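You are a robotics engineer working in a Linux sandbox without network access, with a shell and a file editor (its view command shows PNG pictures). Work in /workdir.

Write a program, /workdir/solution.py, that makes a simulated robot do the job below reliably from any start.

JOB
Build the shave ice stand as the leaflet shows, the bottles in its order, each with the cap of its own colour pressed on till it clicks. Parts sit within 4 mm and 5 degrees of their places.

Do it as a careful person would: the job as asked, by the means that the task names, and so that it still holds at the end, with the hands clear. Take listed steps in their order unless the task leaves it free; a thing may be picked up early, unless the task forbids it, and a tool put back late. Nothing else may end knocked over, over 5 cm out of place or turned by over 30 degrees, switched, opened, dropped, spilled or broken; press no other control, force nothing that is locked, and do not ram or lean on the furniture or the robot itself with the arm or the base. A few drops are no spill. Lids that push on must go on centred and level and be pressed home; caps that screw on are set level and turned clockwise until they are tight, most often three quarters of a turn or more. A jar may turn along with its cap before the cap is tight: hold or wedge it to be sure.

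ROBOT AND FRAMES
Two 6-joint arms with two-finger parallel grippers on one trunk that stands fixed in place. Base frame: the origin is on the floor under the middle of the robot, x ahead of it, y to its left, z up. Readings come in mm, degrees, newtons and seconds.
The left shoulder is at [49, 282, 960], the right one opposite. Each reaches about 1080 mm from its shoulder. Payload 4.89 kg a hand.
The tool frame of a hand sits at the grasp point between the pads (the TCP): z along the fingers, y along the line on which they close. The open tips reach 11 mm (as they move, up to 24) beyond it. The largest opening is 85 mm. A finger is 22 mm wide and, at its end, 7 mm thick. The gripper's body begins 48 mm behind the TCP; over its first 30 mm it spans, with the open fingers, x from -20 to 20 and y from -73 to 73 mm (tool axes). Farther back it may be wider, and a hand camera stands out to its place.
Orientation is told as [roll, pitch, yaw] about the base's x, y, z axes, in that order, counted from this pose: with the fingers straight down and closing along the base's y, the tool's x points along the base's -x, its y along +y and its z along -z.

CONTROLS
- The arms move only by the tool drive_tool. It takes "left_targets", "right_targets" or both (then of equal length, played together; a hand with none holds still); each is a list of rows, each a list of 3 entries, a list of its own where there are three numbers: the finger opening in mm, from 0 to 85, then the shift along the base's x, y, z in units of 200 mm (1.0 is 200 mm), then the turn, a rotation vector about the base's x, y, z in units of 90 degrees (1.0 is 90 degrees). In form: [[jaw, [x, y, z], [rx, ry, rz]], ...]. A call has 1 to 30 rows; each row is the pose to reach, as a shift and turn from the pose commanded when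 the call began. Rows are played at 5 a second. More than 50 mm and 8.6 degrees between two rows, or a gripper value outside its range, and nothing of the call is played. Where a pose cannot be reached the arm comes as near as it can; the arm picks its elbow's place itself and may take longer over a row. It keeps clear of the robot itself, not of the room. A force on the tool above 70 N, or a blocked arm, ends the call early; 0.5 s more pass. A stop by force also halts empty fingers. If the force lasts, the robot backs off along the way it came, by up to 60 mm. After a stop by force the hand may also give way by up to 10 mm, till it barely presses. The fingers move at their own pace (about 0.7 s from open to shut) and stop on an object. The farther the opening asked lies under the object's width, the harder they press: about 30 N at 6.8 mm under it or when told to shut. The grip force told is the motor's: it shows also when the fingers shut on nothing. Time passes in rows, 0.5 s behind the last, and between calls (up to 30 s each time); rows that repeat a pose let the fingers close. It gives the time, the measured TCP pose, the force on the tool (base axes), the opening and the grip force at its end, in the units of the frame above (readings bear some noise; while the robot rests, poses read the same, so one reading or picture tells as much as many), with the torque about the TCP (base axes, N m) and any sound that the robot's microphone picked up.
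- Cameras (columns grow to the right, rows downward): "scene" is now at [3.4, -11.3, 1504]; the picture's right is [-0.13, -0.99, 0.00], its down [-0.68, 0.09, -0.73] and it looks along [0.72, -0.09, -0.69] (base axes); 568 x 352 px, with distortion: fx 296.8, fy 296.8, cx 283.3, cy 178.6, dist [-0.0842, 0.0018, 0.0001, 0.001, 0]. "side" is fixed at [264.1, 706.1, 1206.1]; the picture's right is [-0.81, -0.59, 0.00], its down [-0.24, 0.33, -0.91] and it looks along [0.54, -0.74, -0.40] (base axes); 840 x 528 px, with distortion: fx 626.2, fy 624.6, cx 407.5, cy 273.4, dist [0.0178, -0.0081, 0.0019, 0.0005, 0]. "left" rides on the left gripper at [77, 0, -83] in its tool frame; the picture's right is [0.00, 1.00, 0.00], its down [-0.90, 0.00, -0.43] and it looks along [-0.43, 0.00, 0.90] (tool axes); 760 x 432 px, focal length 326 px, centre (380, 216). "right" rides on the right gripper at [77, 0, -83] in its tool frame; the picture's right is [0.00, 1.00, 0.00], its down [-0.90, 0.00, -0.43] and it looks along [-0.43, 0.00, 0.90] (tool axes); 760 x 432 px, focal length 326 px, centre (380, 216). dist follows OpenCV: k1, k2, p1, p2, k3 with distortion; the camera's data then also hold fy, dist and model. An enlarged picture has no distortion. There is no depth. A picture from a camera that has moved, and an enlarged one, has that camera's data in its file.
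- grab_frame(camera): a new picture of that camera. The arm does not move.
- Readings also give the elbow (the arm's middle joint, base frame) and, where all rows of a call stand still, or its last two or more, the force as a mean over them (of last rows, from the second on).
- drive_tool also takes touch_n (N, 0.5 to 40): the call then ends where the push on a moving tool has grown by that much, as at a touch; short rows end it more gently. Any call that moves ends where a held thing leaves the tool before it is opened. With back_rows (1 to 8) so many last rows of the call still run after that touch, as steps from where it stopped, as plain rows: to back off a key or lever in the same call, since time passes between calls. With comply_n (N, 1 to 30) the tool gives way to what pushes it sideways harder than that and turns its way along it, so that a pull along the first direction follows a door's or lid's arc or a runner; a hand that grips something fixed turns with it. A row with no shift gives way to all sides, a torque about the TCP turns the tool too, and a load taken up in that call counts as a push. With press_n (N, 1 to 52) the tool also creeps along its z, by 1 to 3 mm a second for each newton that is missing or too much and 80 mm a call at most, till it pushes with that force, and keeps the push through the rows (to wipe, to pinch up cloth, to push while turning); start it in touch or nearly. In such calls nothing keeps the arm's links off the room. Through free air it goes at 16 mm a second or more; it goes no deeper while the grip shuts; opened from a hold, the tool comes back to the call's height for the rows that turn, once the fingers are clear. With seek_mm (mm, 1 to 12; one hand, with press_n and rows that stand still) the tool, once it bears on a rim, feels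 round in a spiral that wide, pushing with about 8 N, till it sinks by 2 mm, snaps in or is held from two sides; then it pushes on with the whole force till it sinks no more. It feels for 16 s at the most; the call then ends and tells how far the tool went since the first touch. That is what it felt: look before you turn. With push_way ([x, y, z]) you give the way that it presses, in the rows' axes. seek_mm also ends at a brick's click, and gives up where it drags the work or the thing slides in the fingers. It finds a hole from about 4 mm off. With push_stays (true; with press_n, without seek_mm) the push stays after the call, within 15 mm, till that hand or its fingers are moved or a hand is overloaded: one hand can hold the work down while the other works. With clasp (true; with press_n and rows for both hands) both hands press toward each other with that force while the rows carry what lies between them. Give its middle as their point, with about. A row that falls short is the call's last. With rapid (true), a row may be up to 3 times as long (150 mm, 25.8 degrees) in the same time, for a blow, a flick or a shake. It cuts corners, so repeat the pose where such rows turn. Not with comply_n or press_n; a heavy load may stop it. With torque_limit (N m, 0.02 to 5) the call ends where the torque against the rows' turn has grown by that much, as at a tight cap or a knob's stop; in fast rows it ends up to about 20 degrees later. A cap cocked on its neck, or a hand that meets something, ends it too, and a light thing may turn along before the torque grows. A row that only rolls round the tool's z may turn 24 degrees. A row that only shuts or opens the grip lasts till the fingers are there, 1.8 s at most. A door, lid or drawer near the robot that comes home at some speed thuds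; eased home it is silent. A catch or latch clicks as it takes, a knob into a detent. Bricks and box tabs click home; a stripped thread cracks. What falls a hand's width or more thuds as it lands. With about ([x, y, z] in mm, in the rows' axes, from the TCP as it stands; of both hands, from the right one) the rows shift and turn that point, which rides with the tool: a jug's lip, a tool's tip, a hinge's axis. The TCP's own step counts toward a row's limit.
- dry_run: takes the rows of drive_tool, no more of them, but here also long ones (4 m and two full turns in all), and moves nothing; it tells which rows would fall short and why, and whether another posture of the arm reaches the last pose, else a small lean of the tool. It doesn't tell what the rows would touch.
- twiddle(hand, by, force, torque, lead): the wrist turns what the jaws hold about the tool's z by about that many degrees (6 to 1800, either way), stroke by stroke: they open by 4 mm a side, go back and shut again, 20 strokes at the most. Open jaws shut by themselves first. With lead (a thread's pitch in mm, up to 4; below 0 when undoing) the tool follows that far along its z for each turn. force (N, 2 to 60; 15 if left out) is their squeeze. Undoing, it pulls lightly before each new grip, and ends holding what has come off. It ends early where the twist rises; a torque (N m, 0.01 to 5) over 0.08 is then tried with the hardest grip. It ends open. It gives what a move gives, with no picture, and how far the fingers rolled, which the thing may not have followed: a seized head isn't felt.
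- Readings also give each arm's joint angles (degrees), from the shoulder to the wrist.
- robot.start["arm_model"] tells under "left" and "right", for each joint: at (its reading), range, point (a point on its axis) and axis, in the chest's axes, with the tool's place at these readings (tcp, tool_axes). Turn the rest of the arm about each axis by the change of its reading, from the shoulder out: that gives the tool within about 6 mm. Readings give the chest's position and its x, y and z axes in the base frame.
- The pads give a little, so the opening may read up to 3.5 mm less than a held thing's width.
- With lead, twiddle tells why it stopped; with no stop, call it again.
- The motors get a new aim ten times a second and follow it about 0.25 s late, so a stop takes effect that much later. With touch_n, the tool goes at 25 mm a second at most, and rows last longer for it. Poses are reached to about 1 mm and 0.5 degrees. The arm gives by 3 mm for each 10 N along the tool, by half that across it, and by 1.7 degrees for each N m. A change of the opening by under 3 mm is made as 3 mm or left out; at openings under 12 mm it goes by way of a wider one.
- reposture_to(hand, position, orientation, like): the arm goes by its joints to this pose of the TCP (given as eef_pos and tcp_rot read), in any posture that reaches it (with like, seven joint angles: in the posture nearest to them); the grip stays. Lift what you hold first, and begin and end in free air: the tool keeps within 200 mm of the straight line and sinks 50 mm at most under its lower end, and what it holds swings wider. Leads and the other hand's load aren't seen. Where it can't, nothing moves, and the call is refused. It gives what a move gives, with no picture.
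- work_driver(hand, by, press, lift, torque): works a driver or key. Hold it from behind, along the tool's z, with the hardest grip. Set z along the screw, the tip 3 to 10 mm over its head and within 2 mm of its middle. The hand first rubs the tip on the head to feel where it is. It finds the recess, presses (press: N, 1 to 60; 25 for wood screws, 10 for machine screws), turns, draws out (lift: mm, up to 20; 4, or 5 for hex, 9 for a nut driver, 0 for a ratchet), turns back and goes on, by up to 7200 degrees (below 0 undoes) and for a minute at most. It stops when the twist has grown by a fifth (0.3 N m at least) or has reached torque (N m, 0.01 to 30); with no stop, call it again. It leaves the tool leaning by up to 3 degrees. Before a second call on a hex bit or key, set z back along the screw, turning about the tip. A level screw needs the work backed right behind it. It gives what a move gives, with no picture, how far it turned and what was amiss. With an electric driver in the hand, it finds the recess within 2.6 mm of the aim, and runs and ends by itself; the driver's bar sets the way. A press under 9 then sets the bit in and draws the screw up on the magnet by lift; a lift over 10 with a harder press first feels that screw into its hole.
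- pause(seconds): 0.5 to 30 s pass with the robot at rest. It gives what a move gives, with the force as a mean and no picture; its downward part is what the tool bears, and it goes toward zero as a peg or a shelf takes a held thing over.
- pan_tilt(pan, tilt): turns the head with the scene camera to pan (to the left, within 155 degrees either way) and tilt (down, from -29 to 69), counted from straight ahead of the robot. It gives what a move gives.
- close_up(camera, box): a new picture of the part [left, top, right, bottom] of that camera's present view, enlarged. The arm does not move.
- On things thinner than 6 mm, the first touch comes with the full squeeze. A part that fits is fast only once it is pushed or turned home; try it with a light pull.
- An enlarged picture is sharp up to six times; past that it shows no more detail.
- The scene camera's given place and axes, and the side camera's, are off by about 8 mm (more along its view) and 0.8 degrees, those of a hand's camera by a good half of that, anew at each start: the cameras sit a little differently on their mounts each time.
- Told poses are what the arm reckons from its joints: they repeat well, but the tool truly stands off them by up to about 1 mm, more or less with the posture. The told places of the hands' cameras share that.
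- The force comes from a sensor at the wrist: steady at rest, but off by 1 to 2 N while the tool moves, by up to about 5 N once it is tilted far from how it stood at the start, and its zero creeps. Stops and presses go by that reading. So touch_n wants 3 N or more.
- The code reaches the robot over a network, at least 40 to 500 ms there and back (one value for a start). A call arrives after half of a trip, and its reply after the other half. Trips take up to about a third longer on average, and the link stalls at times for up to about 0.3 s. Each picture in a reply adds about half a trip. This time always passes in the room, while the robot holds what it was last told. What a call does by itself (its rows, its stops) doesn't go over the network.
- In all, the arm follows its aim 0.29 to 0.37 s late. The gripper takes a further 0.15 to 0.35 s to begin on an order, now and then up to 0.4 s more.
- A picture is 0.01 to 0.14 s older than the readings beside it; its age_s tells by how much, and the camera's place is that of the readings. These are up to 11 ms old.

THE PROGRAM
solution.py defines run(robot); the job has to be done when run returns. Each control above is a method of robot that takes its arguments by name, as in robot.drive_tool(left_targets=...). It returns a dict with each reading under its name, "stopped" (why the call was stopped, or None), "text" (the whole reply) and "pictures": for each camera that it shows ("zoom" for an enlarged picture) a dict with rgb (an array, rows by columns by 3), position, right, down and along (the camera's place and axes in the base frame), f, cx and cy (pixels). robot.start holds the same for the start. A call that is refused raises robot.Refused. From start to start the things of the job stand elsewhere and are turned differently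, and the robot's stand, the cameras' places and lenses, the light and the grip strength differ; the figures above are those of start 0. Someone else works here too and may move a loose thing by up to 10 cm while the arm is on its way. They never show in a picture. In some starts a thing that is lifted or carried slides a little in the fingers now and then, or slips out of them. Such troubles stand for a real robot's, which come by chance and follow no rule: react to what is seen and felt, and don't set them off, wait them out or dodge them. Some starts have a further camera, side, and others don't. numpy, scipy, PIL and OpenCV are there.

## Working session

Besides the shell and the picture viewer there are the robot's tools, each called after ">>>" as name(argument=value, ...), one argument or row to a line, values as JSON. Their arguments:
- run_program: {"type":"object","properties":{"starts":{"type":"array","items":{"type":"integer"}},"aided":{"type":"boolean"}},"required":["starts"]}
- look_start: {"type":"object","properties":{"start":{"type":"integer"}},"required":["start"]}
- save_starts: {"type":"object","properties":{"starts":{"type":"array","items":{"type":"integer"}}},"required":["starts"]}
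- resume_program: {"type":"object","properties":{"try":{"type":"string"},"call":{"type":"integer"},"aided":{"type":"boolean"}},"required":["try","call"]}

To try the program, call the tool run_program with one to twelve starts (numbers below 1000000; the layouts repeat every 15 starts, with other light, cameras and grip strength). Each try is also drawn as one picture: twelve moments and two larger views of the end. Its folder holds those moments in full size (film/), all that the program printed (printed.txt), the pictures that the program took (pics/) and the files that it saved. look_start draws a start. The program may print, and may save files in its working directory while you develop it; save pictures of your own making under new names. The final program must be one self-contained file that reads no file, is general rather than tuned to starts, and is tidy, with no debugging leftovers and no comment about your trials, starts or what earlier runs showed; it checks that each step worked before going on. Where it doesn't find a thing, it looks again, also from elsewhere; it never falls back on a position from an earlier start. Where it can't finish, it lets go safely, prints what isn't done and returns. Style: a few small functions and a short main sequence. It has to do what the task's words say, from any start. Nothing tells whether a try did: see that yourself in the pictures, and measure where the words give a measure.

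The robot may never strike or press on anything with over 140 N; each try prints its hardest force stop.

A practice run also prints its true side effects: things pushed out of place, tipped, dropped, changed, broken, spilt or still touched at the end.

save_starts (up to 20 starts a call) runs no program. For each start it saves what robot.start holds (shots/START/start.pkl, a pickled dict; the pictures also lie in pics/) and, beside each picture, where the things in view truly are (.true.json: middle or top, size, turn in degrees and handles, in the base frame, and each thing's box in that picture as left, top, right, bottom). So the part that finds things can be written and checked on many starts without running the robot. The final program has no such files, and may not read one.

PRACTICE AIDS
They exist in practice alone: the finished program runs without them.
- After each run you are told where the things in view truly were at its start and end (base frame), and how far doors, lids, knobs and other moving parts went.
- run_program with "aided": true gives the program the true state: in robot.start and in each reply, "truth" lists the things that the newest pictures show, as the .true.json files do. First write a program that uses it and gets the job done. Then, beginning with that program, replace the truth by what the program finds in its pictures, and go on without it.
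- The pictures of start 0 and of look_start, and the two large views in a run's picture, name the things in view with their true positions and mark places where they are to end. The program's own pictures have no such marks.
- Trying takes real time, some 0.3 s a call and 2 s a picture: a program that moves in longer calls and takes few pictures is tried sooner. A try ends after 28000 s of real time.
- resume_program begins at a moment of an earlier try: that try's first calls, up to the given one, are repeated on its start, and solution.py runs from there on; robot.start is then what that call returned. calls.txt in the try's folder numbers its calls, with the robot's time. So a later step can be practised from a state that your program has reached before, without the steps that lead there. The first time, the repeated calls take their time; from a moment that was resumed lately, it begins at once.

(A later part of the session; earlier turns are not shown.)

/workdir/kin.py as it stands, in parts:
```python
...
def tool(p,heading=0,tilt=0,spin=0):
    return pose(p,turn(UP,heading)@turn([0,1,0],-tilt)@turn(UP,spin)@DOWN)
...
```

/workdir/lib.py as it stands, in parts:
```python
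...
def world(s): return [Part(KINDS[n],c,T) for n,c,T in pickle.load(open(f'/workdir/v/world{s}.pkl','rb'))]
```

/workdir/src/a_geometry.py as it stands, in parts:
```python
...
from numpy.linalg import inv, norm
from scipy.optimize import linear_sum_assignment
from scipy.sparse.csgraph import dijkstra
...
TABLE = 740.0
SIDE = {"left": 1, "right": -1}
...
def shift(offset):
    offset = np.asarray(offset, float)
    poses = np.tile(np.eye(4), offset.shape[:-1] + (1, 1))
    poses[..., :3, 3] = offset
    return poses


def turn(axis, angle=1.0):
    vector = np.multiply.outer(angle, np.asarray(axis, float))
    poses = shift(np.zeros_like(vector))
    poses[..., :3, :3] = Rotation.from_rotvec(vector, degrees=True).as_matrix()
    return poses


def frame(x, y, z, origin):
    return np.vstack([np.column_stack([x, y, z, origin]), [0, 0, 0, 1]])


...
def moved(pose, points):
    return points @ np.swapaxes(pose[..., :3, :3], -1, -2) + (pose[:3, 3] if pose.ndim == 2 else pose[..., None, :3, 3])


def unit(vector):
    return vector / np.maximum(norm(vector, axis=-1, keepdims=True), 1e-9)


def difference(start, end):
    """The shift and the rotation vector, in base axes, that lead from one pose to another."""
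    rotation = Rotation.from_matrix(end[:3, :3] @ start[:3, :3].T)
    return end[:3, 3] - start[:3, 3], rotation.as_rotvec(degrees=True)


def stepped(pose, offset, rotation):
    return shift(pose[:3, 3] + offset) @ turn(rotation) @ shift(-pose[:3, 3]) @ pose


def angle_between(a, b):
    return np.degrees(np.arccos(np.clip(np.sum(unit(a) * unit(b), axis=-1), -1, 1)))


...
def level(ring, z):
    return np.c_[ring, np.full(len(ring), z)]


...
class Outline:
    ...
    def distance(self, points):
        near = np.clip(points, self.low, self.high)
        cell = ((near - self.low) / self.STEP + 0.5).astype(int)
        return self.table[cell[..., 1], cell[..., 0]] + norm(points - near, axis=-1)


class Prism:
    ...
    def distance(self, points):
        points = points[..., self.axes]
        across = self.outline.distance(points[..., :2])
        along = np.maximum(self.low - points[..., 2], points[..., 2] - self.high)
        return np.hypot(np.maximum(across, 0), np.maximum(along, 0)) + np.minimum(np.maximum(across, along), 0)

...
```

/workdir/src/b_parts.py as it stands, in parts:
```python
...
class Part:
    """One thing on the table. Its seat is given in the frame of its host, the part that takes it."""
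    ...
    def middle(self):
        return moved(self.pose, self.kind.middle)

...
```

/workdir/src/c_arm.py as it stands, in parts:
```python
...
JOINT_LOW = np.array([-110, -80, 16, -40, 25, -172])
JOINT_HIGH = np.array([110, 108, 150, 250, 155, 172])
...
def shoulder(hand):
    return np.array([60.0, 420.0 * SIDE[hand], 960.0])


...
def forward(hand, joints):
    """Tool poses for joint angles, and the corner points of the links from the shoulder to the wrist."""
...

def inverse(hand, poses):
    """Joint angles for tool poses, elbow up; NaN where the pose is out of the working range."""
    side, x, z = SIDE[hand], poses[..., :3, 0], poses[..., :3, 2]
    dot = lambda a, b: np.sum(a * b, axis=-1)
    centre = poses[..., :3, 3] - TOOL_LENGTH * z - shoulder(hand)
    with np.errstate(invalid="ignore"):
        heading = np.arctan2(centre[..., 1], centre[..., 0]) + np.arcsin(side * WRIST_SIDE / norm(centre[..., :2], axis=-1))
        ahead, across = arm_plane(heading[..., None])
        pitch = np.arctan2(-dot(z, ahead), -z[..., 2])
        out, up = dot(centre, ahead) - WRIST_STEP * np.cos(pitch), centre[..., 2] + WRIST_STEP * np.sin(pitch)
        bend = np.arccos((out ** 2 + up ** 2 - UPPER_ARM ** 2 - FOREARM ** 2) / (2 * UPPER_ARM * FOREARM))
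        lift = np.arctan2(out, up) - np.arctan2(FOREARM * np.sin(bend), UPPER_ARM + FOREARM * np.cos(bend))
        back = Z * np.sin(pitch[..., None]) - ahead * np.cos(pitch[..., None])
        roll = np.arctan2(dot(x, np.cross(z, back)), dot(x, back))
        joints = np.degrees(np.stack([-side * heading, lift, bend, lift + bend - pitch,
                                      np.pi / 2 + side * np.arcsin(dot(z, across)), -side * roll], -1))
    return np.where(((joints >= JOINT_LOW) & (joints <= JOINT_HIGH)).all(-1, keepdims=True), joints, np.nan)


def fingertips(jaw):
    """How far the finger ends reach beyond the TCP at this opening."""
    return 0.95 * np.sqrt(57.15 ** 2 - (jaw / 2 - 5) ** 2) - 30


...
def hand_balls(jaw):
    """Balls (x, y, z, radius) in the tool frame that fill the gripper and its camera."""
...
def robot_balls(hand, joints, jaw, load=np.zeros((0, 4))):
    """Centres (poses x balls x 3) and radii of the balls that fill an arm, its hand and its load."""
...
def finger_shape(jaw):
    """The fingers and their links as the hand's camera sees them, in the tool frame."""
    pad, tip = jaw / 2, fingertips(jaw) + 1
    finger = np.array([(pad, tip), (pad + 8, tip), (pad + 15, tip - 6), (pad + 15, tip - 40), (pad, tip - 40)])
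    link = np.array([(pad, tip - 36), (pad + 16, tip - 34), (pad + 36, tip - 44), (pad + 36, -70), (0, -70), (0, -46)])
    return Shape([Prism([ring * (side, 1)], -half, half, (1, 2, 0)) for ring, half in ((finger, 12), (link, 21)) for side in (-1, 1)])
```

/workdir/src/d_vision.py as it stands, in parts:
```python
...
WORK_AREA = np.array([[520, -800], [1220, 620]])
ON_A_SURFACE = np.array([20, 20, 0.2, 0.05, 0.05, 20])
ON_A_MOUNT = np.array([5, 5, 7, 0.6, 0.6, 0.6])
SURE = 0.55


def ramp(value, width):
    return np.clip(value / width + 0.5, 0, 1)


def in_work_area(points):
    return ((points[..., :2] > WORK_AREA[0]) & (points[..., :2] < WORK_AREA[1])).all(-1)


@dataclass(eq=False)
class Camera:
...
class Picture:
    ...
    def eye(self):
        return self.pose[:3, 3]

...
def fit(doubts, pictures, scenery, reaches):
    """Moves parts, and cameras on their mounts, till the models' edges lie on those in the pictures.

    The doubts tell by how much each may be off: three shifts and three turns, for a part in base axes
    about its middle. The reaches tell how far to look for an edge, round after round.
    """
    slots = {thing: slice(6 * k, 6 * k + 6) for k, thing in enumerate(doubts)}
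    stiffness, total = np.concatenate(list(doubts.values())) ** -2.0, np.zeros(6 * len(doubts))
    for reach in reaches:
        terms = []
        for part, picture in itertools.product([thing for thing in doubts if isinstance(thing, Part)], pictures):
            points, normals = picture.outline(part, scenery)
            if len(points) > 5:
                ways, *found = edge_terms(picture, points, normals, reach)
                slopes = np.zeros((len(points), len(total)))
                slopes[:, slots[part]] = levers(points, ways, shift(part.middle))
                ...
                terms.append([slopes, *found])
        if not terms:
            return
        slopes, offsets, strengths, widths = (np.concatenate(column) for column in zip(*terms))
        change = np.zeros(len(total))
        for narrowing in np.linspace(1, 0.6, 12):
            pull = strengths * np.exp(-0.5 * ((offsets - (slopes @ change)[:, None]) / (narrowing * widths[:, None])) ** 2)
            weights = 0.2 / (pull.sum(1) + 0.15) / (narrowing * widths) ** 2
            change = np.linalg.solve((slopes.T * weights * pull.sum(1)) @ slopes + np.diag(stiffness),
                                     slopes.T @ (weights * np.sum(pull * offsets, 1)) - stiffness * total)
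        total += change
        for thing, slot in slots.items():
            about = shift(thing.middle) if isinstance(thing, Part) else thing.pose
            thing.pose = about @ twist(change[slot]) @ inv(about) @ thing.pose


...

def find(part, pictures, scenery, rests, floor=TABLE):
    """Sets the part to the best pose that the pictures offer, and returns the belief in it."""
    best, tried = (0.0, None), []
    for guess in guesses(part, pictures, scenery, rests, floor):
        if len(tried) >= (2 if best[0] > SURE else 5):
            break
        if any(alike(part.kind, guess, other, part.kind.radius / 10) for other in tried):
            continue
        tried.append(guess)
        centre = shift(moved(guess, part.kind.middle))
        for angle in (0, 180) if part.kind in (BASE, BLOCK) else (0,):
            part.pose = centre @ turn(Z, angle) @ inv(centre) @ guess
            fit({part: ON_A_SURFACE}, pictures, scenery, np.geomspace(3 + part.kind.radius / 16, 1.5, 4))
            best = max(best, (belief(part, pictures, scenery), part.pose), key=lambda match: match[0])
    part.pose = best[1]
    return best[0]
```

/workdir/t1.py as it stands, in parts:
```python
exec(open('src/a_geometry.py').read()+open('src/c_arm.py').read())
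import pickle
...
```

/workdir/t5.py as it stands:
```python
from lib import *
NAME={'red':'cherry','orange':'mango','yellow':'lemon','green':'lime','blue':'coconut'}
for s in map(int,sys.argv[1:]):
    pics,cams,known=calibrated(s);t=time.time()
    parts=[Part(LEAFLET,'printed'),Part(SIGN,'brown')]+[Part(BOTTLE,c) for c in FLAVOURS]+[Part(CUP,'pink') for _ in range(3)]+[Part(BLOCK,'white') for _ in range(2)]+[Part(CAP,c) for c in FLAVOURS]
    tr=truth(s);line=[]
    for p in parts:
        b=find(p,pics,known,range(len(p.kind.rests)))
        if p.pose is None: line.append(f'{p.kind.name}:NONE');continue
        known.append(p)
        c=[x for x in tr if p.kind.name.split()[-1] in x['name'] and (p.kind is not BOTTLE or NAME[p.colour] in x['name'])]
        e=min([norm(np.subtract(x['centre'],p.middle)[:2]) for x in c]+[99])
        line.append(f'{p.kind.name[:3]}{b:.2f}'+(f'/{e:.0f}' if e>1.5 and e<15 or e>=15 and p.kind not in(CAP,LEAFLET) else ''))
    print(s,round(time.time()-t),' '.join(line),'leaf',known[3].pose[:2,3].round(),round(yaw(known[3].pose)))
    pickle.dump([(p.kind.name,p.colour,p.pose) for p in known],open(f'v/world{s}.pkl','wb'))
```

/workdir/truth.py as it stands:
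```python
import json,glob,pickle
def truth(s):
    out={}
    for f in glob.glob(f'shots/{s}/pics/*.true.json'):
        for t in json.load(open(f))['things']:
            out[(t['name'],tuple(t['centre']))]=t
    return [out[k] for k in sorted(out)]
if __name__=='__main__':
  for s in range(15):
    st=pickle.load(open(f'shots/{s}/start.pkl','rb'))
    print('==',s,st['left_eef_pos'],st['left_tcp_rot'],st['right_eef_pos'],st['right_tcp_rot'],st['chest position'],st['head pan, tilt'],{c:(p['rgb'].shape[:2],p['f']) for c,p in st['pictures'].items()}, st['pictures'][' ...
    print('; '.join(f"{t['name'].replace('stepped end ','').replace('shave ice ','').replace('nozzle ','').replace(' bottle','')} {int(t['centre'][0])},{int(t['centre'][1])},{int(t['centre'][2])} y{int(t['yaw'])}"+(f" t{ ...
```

View /workdir/v/c.png

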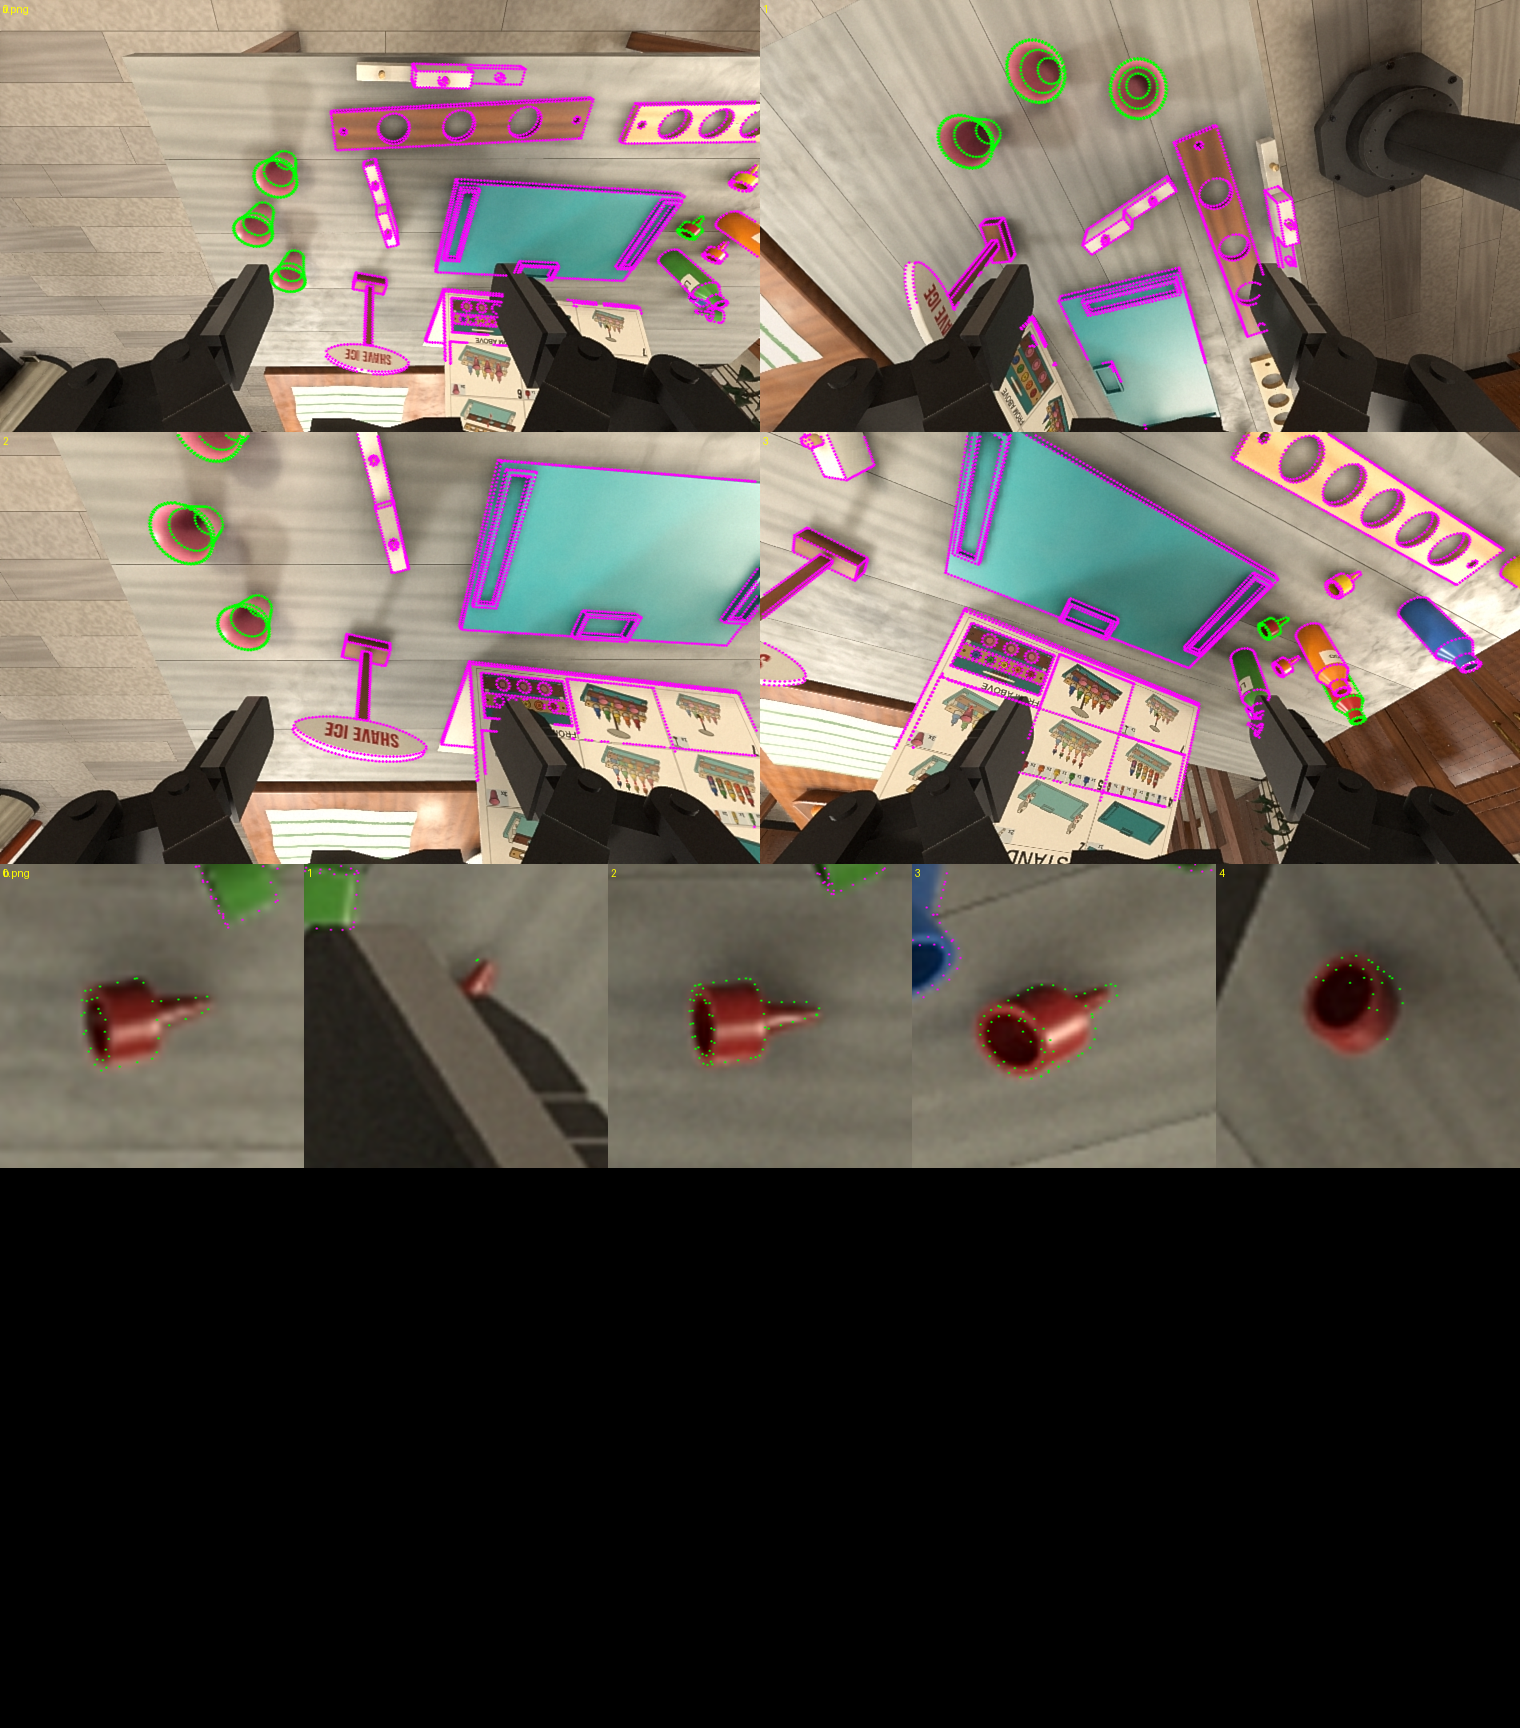

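```bash
cd /workdir && python - <<'E'
s=open('src/d_vision.py').read()
s=s.replace('''        centre = shift(moved(guess, part.kind.middle))
        for angle in (0, 180) if part.kind in (BASE, BLOCK) else (0,):
            part.pose = centre @ turn(Z, angle) @ inv(centre) @ guess
''','''        for part.pose in [guess] + mirror_images(part.kind, guess):
''')
s=s.replace('''def find(part,''','''def mirror_images(kind, pose):
    """Poses that are easily mistaken for this one: the base or a block turned end for end."""
    pivots = [shift(moved(pose, kind.middle + y * Y)) for y in {BASE: [0], BLOCK: [0, 35]}.get(kind, [])]
    return [pivot @ turn(Z, 180) @ inv(pivot) @ pose for pivot in pivots]


def find(part,''')
s=s.replace('''ON_A_SURFACE = np.array([20, 20, 0.2, 0.05, 0.05, 20])
ON_A_MOUNT = np.array([5, 5, 7, 0.6, 0.6, 0.6])
SURE = 0.55
''','''SURE = 0.55


def doubt(shifts, turns, pose=np.eye(4)):
    """The stiffness with which a pose is held that may be off by so much along and about the given axes."""
    axes = block_diag(pose[:3, :3], pose[:3, :3])
    return axes @ np.diag(np.r_[shifts, turns] ** -2.0) @ axes.T


ON_A_SURFACE = doubt((20, 20, 0.2), (0.05, 0.05, 20))
ON_A_MOUNT = doubt((5, 5, 7), (0.6, 0.6, 0.6))
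''')
s=s.replace("np.concatenate(list(doubts.values())) ** -2.0","block_diag(*doubts.values())").replace("np.diag(stiffness)","stiffness").replace("stiffness * total","stiffness @ total")
s=s.replace('''    The doubts tell by how much each may be off: three shifts and three turns, for a part in base axes
    about its middle. The reaches tell how far to look for an edge, round after round.''','''    The doubts tell by how much each may be off; the reaches how far to look for an edge, round after round.''')
open('src/d_vision.py','w').write(s)
s=open('src/a_geometry.py').read()
s=s.replace("from scipy.optimize","from scipy.linalg import block_diag\nfrom scipy.optimize")
open('src/a_geometry.py','w').write(s)
s=open('src/c_arm.py').read()
s=s.replace("(pad + 36, -70), (0, -70), (0, -46)])","(pad + 36, -70), (2, -70)])")
open('src/c_arm.py','w').write(s)
E
cat > src/e_plan.py <<'E'


# ---------------------------------------------------------------- grips

PLAY = 12.0     # the fingers open this much wider than the part
HOVER = 95.0    # they start and end their straight way this far from it
LOOSE = 6.0     # from this cost on, a grip lets the part turn and is good only for bringing it nearer
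ENTRY = {BLOCK: 7.5, BOTTLE_RAIL: 14.6, CUP_RAIL: 14.6, BOTTLE: 54, CAP: CAP_DEPTH, CUP: 29, SIGN: 10}


def slanted_cap_pinch(angle):
    """A level pinch of a lying cap that is not square to it."""
    axis = CAP.rests[0][:3, :3].T @ turn(Z, angle)[:3, 0]
    return (0, 0, 9), axis, 30, LOOSE + abs(angle) / 20, (7, 3)


PINCHES = {  # a point between the pads, the closing axis, the width, the cost, how far the tips pass the point
    BLOCK: [((0, 17, 32), X, 18, 0, (14, 7)), ((0, 35, 35), Y, 66, 1.5, (9, 4))],
    BOTTLE_RAIL: [((x, 0, 5), Y, 54, abs(x) / 30, (3, 0.5, -2)) for x in (-60, -30, 0, 30, 60)],
    CUP_RAIL: [((x, 0, 5), Y, 54, abs(x) / 30, (3, 0.5, -2)) for x in (-60, -30, 0, 30, 60)],
    BOTTLE: [((0, 0, 73), X, 38, 0, (11,)), ((0, 0, 105), X, 19, 0.8, (6,))],
    CAP: [((0, 0, 9), X, 26, 0, (7, 4))] + [slanted_cap_pinch(angle) for angle in (-40, -20, 20, 40)],
    CUP: [((0, 0, 57), X, 57.5, 0, (13, 8))],
    SIGN: [((0, 0, z), X, 11.8, 0, (9,)) for z in (105, 124)] + [((x, 0, 171), Y, 7.4, abs(x) / 30, (12,)) for x in (-30, 0, 30)]}


@dataclass(eq=False)
class Grip:
    pose: np.ndarray    # the tool in the part's frame
    width: float
    cost: float

    @property
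    def opening(self):
        return min(self.width + PLAY, 85)


@lru_cache(maxsize=None)
def grips(kind):
    """All ways to hold a kind of part in which the open hand is clear of it."""
    found = []
    for point, axis, width, cost, depths in PINCHES[kind]:
        down = unit(np.cross(axis, np.cross(axis, Z)))
        for angle, side, depth in itertools.product(range(0, 190 if kind.spins > 2 and cost < LOOSE else 360, 10), (1, -1), depths):
            y, z = side * axis, turn(axis, angle)[:3, :3] @ down
            grip = Grip(frame(np.cross(y, z), y, z, point + z * (depth - fingertips(width))), width, cost + (depths[0] - depth) / 10)
            balls = hand_balls(round(grip.opening))
            if np.all(kind.distance(moved(grip.pose, balls[:, :3])) > balls[:, 3] + 1):
                found.append(grip)
    return found


def spins(kind):
    return turn(Z, np.arange(kind.spins) * 360 / kind.spins)


def nearest_spin(kind, goal, pose):
    """The goal, turned about its upright as the part's symmetry allows, so that it is nearest to the pose."""
    relative, period = goal[:3, :3].T @ pose[:3, :3], 360 / kind.spins if kind.spins <= 2 else 0.01
    angle = np.degrees(np.arctan2(relative[1, 0] - relative[0, 1], relative[0, 0] + relative[1, 1]))
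    return goal @ turn(Z, period * round(angle / period))


# ---------------------------------------------------------------- keeping clear

def gaps(centres, radii, obstacles, most=30.0):
    """The least gap of each set of balls to the table and the obstacles."""
    gap = np.minimum(centres[..., 2] - TABLE - radii + 1, most)
    radii = np.broadcast_to(radii, gap.shape)
    for part in obstacles:
        box = moved(part.pose, part.kind.corners)
        near = centres[..., 2] - radii < box[:, 2].max() + most
        near[near] = (abs(centres[near] - (box.max(0) + box.min(0)) / 2) - radii[near, None] < np.ptp(box, axis=0) / 2 + most).all(1)
        gap[near] = np.minimum(gap[near], part.kind.distance(moved(inv(part.pose), centres[near])) - radii[near])
    return gap.min(-1)


def clearance(hand, joints, jaw, obstacles, held=None):
    """The least gap in each posture, with a margin that grows with the size of a link; -1 if out of reach."""
    result, reached = np.full(len(joints), -1.0), np.isfinite(joints[:, 0])
    if reached.any():
        load = np.zeros((0, 4)) if held is None else level(moved(held.pose, held.kind.cloud), 0)
        centres, radii = robot_balls(hand, joints[reached], jaw, load)
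        lens = moved(forward(hand, joints[reached])[0], np.array([[82, 0, -95]]))
        own = (norm(centres[:, :27] - lens, axis=-1) - radii[:27] - 25).min(1)
        result[reached] = np.where(own > 0, gaps(centres, radii * 1.12, obstacles), -1)
    return result


def line(start, end, count):
    offset, rotation = difference(start, end)
    return np.array([stepped(start, offset * share, rotation * share) for share in np.linspace(0, 1, count + 1)[1:]])


def way_in(hand, tool, jaw, obstacles):
    """The offset from which the open hand comes straight to this pose, or None."""
    for way in unit(np.array([Z - tool[:3, 2], Z, -tool[:3, 2]])):
        if clearance(hand, inverse(hand, line(tool, shift(way * HOVER) @ tool, 10)), jaw, obstacles).min() > 1.5:
            return way * HOVER
    return None


def route(hand, start, end, jaw, obstacles, held=None, margin=20.0):
    """Postures between which the arm can swing clear of everything, from one tool pose to another."""
    rises = [shift(Z * rise - unit(pose[:3, 3] - shoulder(hand)) * (1, 1, 0) * back) @ pose
             for pose in (start, end) for rise, back in ((35, 0), (80, 0), (140, 0), (60, 70), (140, 90), (220, 120))]
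    ends = np.array([inverse(hand, pose, slack=6) for pose in (start, end)])
    high = [np.r_[posture[0], 15, 85, 115, 90, roll] for posture in ends for roll in ends[:, 5]]
    nodes = np.vstack([ends, inverse(hand, np.array(rises)), high])
    room = clearance(hand, nodes, jaw, obstacles, held)
    lengths = np.nan_to_num(norm((nodes[:, None] - nodes) * [1.5, 1.5, 1, 0.5, 0.5, 0.2], axis=-1) + 4)
    lengths[2:][room[2:] < 3] = 0
    checked = set()
    while True:
        before = dijkstra(lengths, indices=0, return_predecessors=True)[1]
        if before[1] < 0 or np.isnan(ends).any():
            return route(hand, start, end, jaw, obstacles, held, margin / 2) if margin > 6 else None
        path = [1]
        while path[0]:
            path.insert(0, before[path[0]])
        for a, b in zip(path, path[1:]):
            if (a, b) not in checked:
                checked.add((a, b))
                shares = np.linspace(0, 1, int(lengths[a, b] / 1.5) + 4)
                needed = np.minimum(margin, np.minimum(room[a] + shares * 40, room[b] + (1 - shares) * 40) - 1)
                if np.any(clearance(hand, nodes[a] + np.outer(shares, nodes[b] - nodes[a]), jaw, obstacles, held) < needed):
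                    lengths[a, b] = 0
                    break
        else:
            return nodes[path]


# ---------------------------------------------------------------- choosing a move

@dataclass(eq=False)
class Station:
    """A pose of a part, with the best tool pose and its cost for each hand and each grip."""
    pose: np.ndarray
    tools: np.ndarray
    costs: np.ndarray
    is_seat: bool = False


def station(kind, pose, obstacles, is_seat=False):
    choices = grips(kind)
    loose = np.array([grip.cost >= LOOSE for grip in choices])
    tools = pose @ spins(kind)[:, None] @ np.array([grip.pose for grip in choices])
    tools[:, loose] = nearest_spin(kind, pose, heading_of(pose) @ kind.rests[0]) @ np.array([grip.pose for grip in choices])[loose]
    allowed = (tools[..., 2, 2] < 0.05) & (~loose | (np.arange(kind.spins) == 0)[:, None] & (abs(pose[2, 2]) < 0.9))
    openings, costs = np.array([grip.opening for grip in choices]), np.full((2,) + allowed.shape, np.inf)
    for h, hand in enumerate(SIDE):
        joints = inverse(hand, tools)
        reached = allowed & np.isfinite(joints[..., 0] + inverse(hand, shift(Z * (25 + is_seat * ENTRY[kind])) @ tools)[..., 0])
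        for opening in set(openings):
            some = reached & (openings == opening)
            sunk = shift(Z * (fingertips(opening - PLAY) - fingertips(opening)))
            gap, bend = clearance(hand, inverse(hand, tools[some] @ sunk), opening, obstacles), joints[some][:, 2]
            strain = (angle_between(tools[some][:, :3, 2], -Z) / 55) ** 2 + 3 * tools[some][:, 2, 1] ** 2 + (18 / bend) ** 2
            costs[h][some] = np.where(gap > 1.8, strain + 2 / np.maximum(gap, 1) + (joints[some][:, 5] / 190) ** 4, np.inf)
    best = costs.argmin(1)
    return Station(pose, tools[best, np.arange(len(choices))], costs.min(1), is_seat)


def heading_of(pose):
    """The turn about the vertical that gives a lying part its direction."""
    return turn(Z, np.degrees(np.arctan2(pose[0, 2], -pose[1, 2])))


@dataclass(eq=False)
class Move:
    """One pick and place: the tool poses at both ends and the offsets from which the open hand comes to them."""
    hand: str
    grip: Grip
    pick: np.ndarray
    place: np.ndarray
    approach: np.ndarray
    retreat: np.ndarray
    is_seat: bool
    cost: float

    @property
    def goal(self):
        return self.place @ inv(self.grip.pose)


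def best_move(kind, start, end, obstacles, hands=tuple(SIDE)):
    """The cheapest move between two stations for which all the ways are free, or None."""
    choices = grips(kind)
    costs = start.costs + end.costs + [grip.cost for grip in choices]
    for h, g in np.transpose(np.unravel_index(np.argsort(costs, axis=None)[:12], costs.shape)):
        hand, grip, pick, place = list(SIDE)[h], choices[g], start.tools[h, g], end.tools[h, g]
        if not np.isfinite(costs[h, g]) or hand not in hands:
            continue
        ways = [way_in(hand, tool, grip.opening, obstacles + [Part(kind, pose=at.pose)]) for tool, at in ((pick, start), (place, end))]
        lifted = [shift(Z * rise) @ tool for tool, rise in ((pick, 25), (place, 15 + end.is_seat * ENTRY[kind]))]
        if all(way is not None for way in ways) and route(hand, *lifted, grip.width, obstacles, Part(kind, pose=inv(grip.pose))) is not None:
            return Move(hand, grip, pick, place, *ways, end.is_seat, costs[h, g])
    return None


def free_spots(kind, ground, obstacles, shun=None):
    """The roomiest place on either side of the known ground, within easy reach; none near the one to shun."""
    grid = np.array([(x, y, TABLE + 8) for x in range(500, 1000, 15) for y in range(-700, 700, 15)], float)
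    grid = grid[[cv2.pointPolygonTest(ground, tuple(point[:2]), True) > 0 for point in grid]]
    room = np.min([part.kind.distance(moved(inv(part.pose), grid)) for part in obstacles], axis=0)
    room -= norm(kind.corners[:, :2], axis=1).max()
    merit = np.minimum(room, 80) - abs(grid[:, 0] - 720) / 6 - 1000 * (room < 12)
    if shun is not None:
        merit -= np.maximum(300 - norm(grid - shun, axis=1), 0)
    picks = [np.argmax(merit - abs(grid[:, 1] - y) / 5) for y in (-350, 0, 300)]
    return [grid[k] * (1, 1, 0) + Z * TABLE for k in sorted(set(picks)) if room[k] >= 12]


def stopovers(kind, ground, obstacles, shun=None):
    """Stations on the table where a part can be put down to be taken anew."""
    for spot, rest in itertools.product(free_spots(kind, ground, obstacles, shun), kind.rests):
        for angle in range(0, 360 // (kind.spins if rest[2, 2] > 0.99 else 1), 30):
            yield station(kind, shift(spot) @ turn(Z, angle) @ rest, obstacles)


def next_move(part, ground, obstacles):
    """The move to the part's seat; where no grip suits both ends, to the best stopover. None if it is hemmed in."""
    here = station(part.kind, part.pose, obstacles)
    if not np.isfinite(here.costs).any():
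        return None
    seat = station(part.kind, part.host.pose @ part.seat, obstacles, is_seat=True)
    direct = best_move(part.kind, here, seat, obstacles)
    if direct:
        return direct
    own = np.array([grip.cost for grip in grips(part.kind)])
    leg = lambda a, b: np.min(a.costs + b.costs + own)
    ranked = sorted(stopovers(part.kind, ground, obstacles),
                    key=lambda stop: leg(here, stop) + min(leg(stop, seat), 20 + 1 / (1 + np.isfinite(stop.costs).mean())))
    for stop in ranked[:6]:
        move = best_move(part.kind, here, stop, obstacles)
        if move:
            move.cost += 2 + min(leg(stop, seat), 20)
            return move
    return None
E
python - <<'E'
s=open('/workdir/src/c_arm.py').read()
s=s.replace("def inverse(hand, poses):","def inverse(hand, poses, slack=0):").replace("((joints >= JOINT_LOW) & (joints <= JOINT_HIGH))","((joints >= JOINT_LOW - slack) & (joints <= JOINT_HIGH + slack))")
open('/workdir/src/c_arm.py','w').write(s)
E
cat > t7.py <<'E'
from lib import *
def seats(W):
    base=W[0];by=lambda k:[p for p in W if p.kind is k]
    across=lambda p:moved(inv(base.pose),p.middle)[0]
    for p,x in zip(sorted(by(BLOCK),key=across),(-SOCKET_X,SOCKET_X)): p.host,p.seat=base,shift([x,SOCKET_Y,PLATE_TOP])
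    W[2].host,W[2].seat=base,shift([0,SOCKET_Y-PEG_Y,PLATE_TOP+LOW_STEP]);W[1].host,W[1].seat=base,shift([0,SOCKET_Y+PEG_Y,PLATE_TOP+HIGH_STEP])
    for k,(b,c) in enumerate(zip(by(BOTTLE),by(CAP))):
        b.host,b.seat=W[1],shift([(k-2)*BOTTLE_PITCH,0,-HIGH_STEP]);c.host,c.seat=b,shift(Z*(NECK_TOP-CAP_DEPTH))
    for k,p in enumerate(sorted(by(CUP),key=across)): p.host,p.seat=W[2],shift([(k-1)*CUP_PITCH,0,-LOW_STEP])
    by(SIGN)[0].host,by(SIGN)[0].seat=base,shift([0,SIGN_Y,PLATE_TOP])
    return [by(BLOCK),[W[2]],[W[1]],by(BOTTLE),by(CAP),by(CUP),by(SIGN)]
tilt=lambda T:int(round(angle_between(T[:3,2],-Z)))
for s in map(int,sys.argv[1:]):
    W=world(s);t=time.time();ground=cv2.convexHull(np.float32([p.middle[:2] for p in W]));out=[]
    for step in seats(W):
        for p in sorted(step,key=lambda p:p.middle[0]):
            txt=f'{p.kind.name[:3]}'
            for n in range(3):
                m=next_move(p,ground,[o for o in W if o is not p])
                if m is None: txt+=f' STUCK{p.middle[:2].round()}';break
                txt+=f' {m.hand[0].upper()}{m.grip.width:.0f}:{tilt(m.pick)}>{tilt(m.place)}'+(f'c{m.grip.cost:.1f}' if m.grip.cost>1.4 else '');p.pose=m.goal
                if m.is_seat:break
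            p.pose=p.host.pose@p.seat;out.append(txt)
    print(s,round(time.time()-t),'|'.join(out))
E
export OMP_NUM_THREADS=1 OPENBLAS_NUM_THREADS=1; python t5.py 14;  python t7.py 0 1 2 3 4 5 6 7 > v/o1 & python t7.py 8 9 10 11 12 13 14 > v/o2; wait; cat v/o1 v/o2
```

```text
14 25 lea0.64 sig0.89 bot0.68 bot0.87 bot0.87 bot0.80 bot0.84 cup0.79 cup0.85 cup0.77 end0.92 end0.91 cap0.84 cap0.75 cap0.84 cap0.62 cap0.77 leaf [1049.    6.] -98
0 16 end L18:0>0|end R18:0>0|thr R54:0>0|fiv R54:0>0|bot L38:30>30|bot L38:20>20|bot L19:40>40|bot L19:30>30|bot L19:40>40|cap L26:54>60|cap L26:54>60|cap L26:44>70|cap L26:15>6 R26:54>60|cap L26:44>70|cup R58:0>0|cup R58:10>10|cup STUCK[1123. -377.]|sig R12:40>40
1 15 end R18:0>0|end STUCK[1054. -401.]|thr R54:0>0|fiv R54:0>0|bot L38:10>10|bot L38:20>20|bot R38:10>10|bot L38:20>20|bot L19:40>40|cap L26:44>70|cap L26:54>60|cap L26:54>60|cap L26:54>60|cap L30:60>60c8.4 L26:54>60|cup R58:0>0|cup R58:10>10|cup R58:20>20|sig R12:40>40
2 17 end R66:20>20c1.5|end R18:10>10|thr R54:20>20|fiv R54:0>0|bot L38:20>20|bot L38:0>0|bot L38:10>10|bot L38:10>10|bot L38:20>20|cap L26:44>70|cap L26:44>70|cap L26:54>60|cap L26:54>60|cap L26:15>6 L26:54>60|cup R58:20>20|cup R58:20>20|cup R58:20>20|sig R7:20>20
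3 6 end R18:0>0 R18:10>10|end R18:30>30|thr R54:0>0|fiv R54:20>20|bot L38:20>20|bot L38:10>10|bot R38:30>30|bot L19:40>40|bot L19:30>30|cap L26:44>70|cap L26:54>60|cap L26:54>60|cap L26:44>70|cap STUCK[1105.  194.]|cup R58:10>10|cup R58:10>10|cup R58:30>30|sig R12:40>40
4 16 end R18:0>0|end R18:20>20|thr R54:0>0|fiv R54:10>10|bot L38:30>30|bot L38:20>20|bot L19:30>30|bot L19:40>40|bot L38:20>20|cap L26:44>70|cap L26:54>60|cap L26:6>6 R26:54>60|cap L26:54>60|cap L26:54>60|cup R58:10>10|cup R58:0>0|cup R58:40>40|sig R12:40>40
5 17 end R18:10>10|end R18:0>0|thr R54:0>0|fiv R54:0>0|bot L38:20>20|bot R38:10>10|bot L19:20>20|bot L38:10>10|bot L19:40>40|cap L26:54>60|cap L26:10>10|cap L26:54>60|cap L26:6>6 R26:54>60|cap STUCK[1096.  240.]|cup R58:10>10|cup R58:10>10|cup R58:40>40|sig R12:40>40
6 38 end R18:20>20|end R18:0>0|thr R54:0>0|fiv R54:10>10|bot L38:10>10|bot R38:20>20|bot L38:40>40|bot L19:40>40|bot L19:30>30|cap L26:54>60|cap L26:54>60|cap L26:4>4 R26:54>60|cap L26:6>6 R26:54>60|cap L26:6>6 R26:54>60|cup R58:0>0|cup R58:10>10|cup STUCK[1106. -360.]|sig R12:40>40
7 29 end R66:0>0c1.5|end R18:10>10|thr R54:0>0|fiv R54:0>0|bot L38:20>20|bot R38:10>10|bot L38:10>10|bot R38:20>20|bot L19:40>40|cap L26:44>70|cap L26:44>70|cap R26:44>70|cap L26:6>6 R26:54>60|cap L26:20>14 R26:54>60|cup R58:0>0|cup R58:0>0|cup R58:40>40|sig R12:40>40
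8 16 end R66:0>0c1.5|end R18:10>10|thr R54:0>0|fiv R54:0>0|bot L38:30>30|bot L38:20>20|bot L38:10>10|bot L38:30>30|bot L19:30>30|cap L26:54>60|cap L26:54>60|cap L26:44>70|cap L26:4>4 R26:54>60|cap L26:44>70|cup R58:0>0|cup R58:10>10|cup R58:40>40|sig R12:40>40
9 26 end R18:20>20|end R18:0>0|thr R54:10>10|fiv R54:0>0|bot L38:10>10|bot L38:10>10|bot L38:20>20|bot L19:30>30|bot L38:10>10|cap R26:54>60|cap L26:6>6 R26:54>60|cap L26:54>60|cap L26:44>70|cap L26:36>36 R26:54>60|cup R58:20>20|cup R58:20>20|cup STUCK[1114. -367.]|sig R12:40>40
10 29 end R18:20>20|end STUCK[1113. -399.]|thr R54:0>0|fiv R54:10>10|bot L38:10>10|bot L38:10>10|bot L38:20>20|bot L38:10>10|bot L38:20>20|cap L26:54>60|cap L26:44>70|cap L26:44>70|cap L26:6>6 R26:54>60|cap L30:40>40c8.4 L26:54>60|cup R58:10>10|cup R58:0>0|cup R58:10>10|sig R12:40>40
11 27 end R18:10>10 R18:0>0|end R18:20>20|thr R54:0>0|fiv R54:10>10|bot R38:20>20|bot L38:20>20|bot L19:20>20|bot L19:40>40|bot L38:40>40|cap R26:44>70|cap R26:44>70|cap L26:54>60|cap L26:54>60|cap L26:6>6 R26:54>60|cup R58:0>0|cup R58:10>10|cup R58:40>40|sig R12:40>40
12 35 end R18:0>0|end R18:10>10|thr R54:0>0|fiv R54:0>0|bot L38:40>40|bot L38:30>30|bot L38:10>10|bot L38:20>20|bot L19:30>30|cap R26:44>70|cap R26:44>70|cap L26:6>6 R26:54>60|cap L26:14>4 R26:54>60|cap L30:30>30c8.4 R26:54>60|cup R58:0>0|cup R58:10>10|cup R58:10>10|sig R12:40>40
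13 16 end R18:30>30|end R18:0>0|thr R54:0>0|fiv R54:20>20|bot R38:20>20|bot L38:30>30|bot L38:20>20|bot L19:50>50|bot L38:40>40|cap L26:54>60|cap R26:54>60|cap L26:44>70|cap L26:54>60|cap L26:6>6 R26:54>60|cup R58:0>0|cup R58:10>10|cup R58:40>40|sig R12:40>40
14 28 end L18:0>0|end R18:0>0|thr R54:0>0|fiv R54:20>20|bot L38:20>20|bot L38:30>30|bot L38:20>20|bot L38:10>10|bot L19:30>30|cap L26:54>60|cap L26:54>60|cap L26:44>70|cap L26:20>14 R26:54>60|cap L30:50>50c8.4 L26:54>60|cup R58:10>10|cup R58:0>0|cup R58:10>10|sig R12:40>40
```

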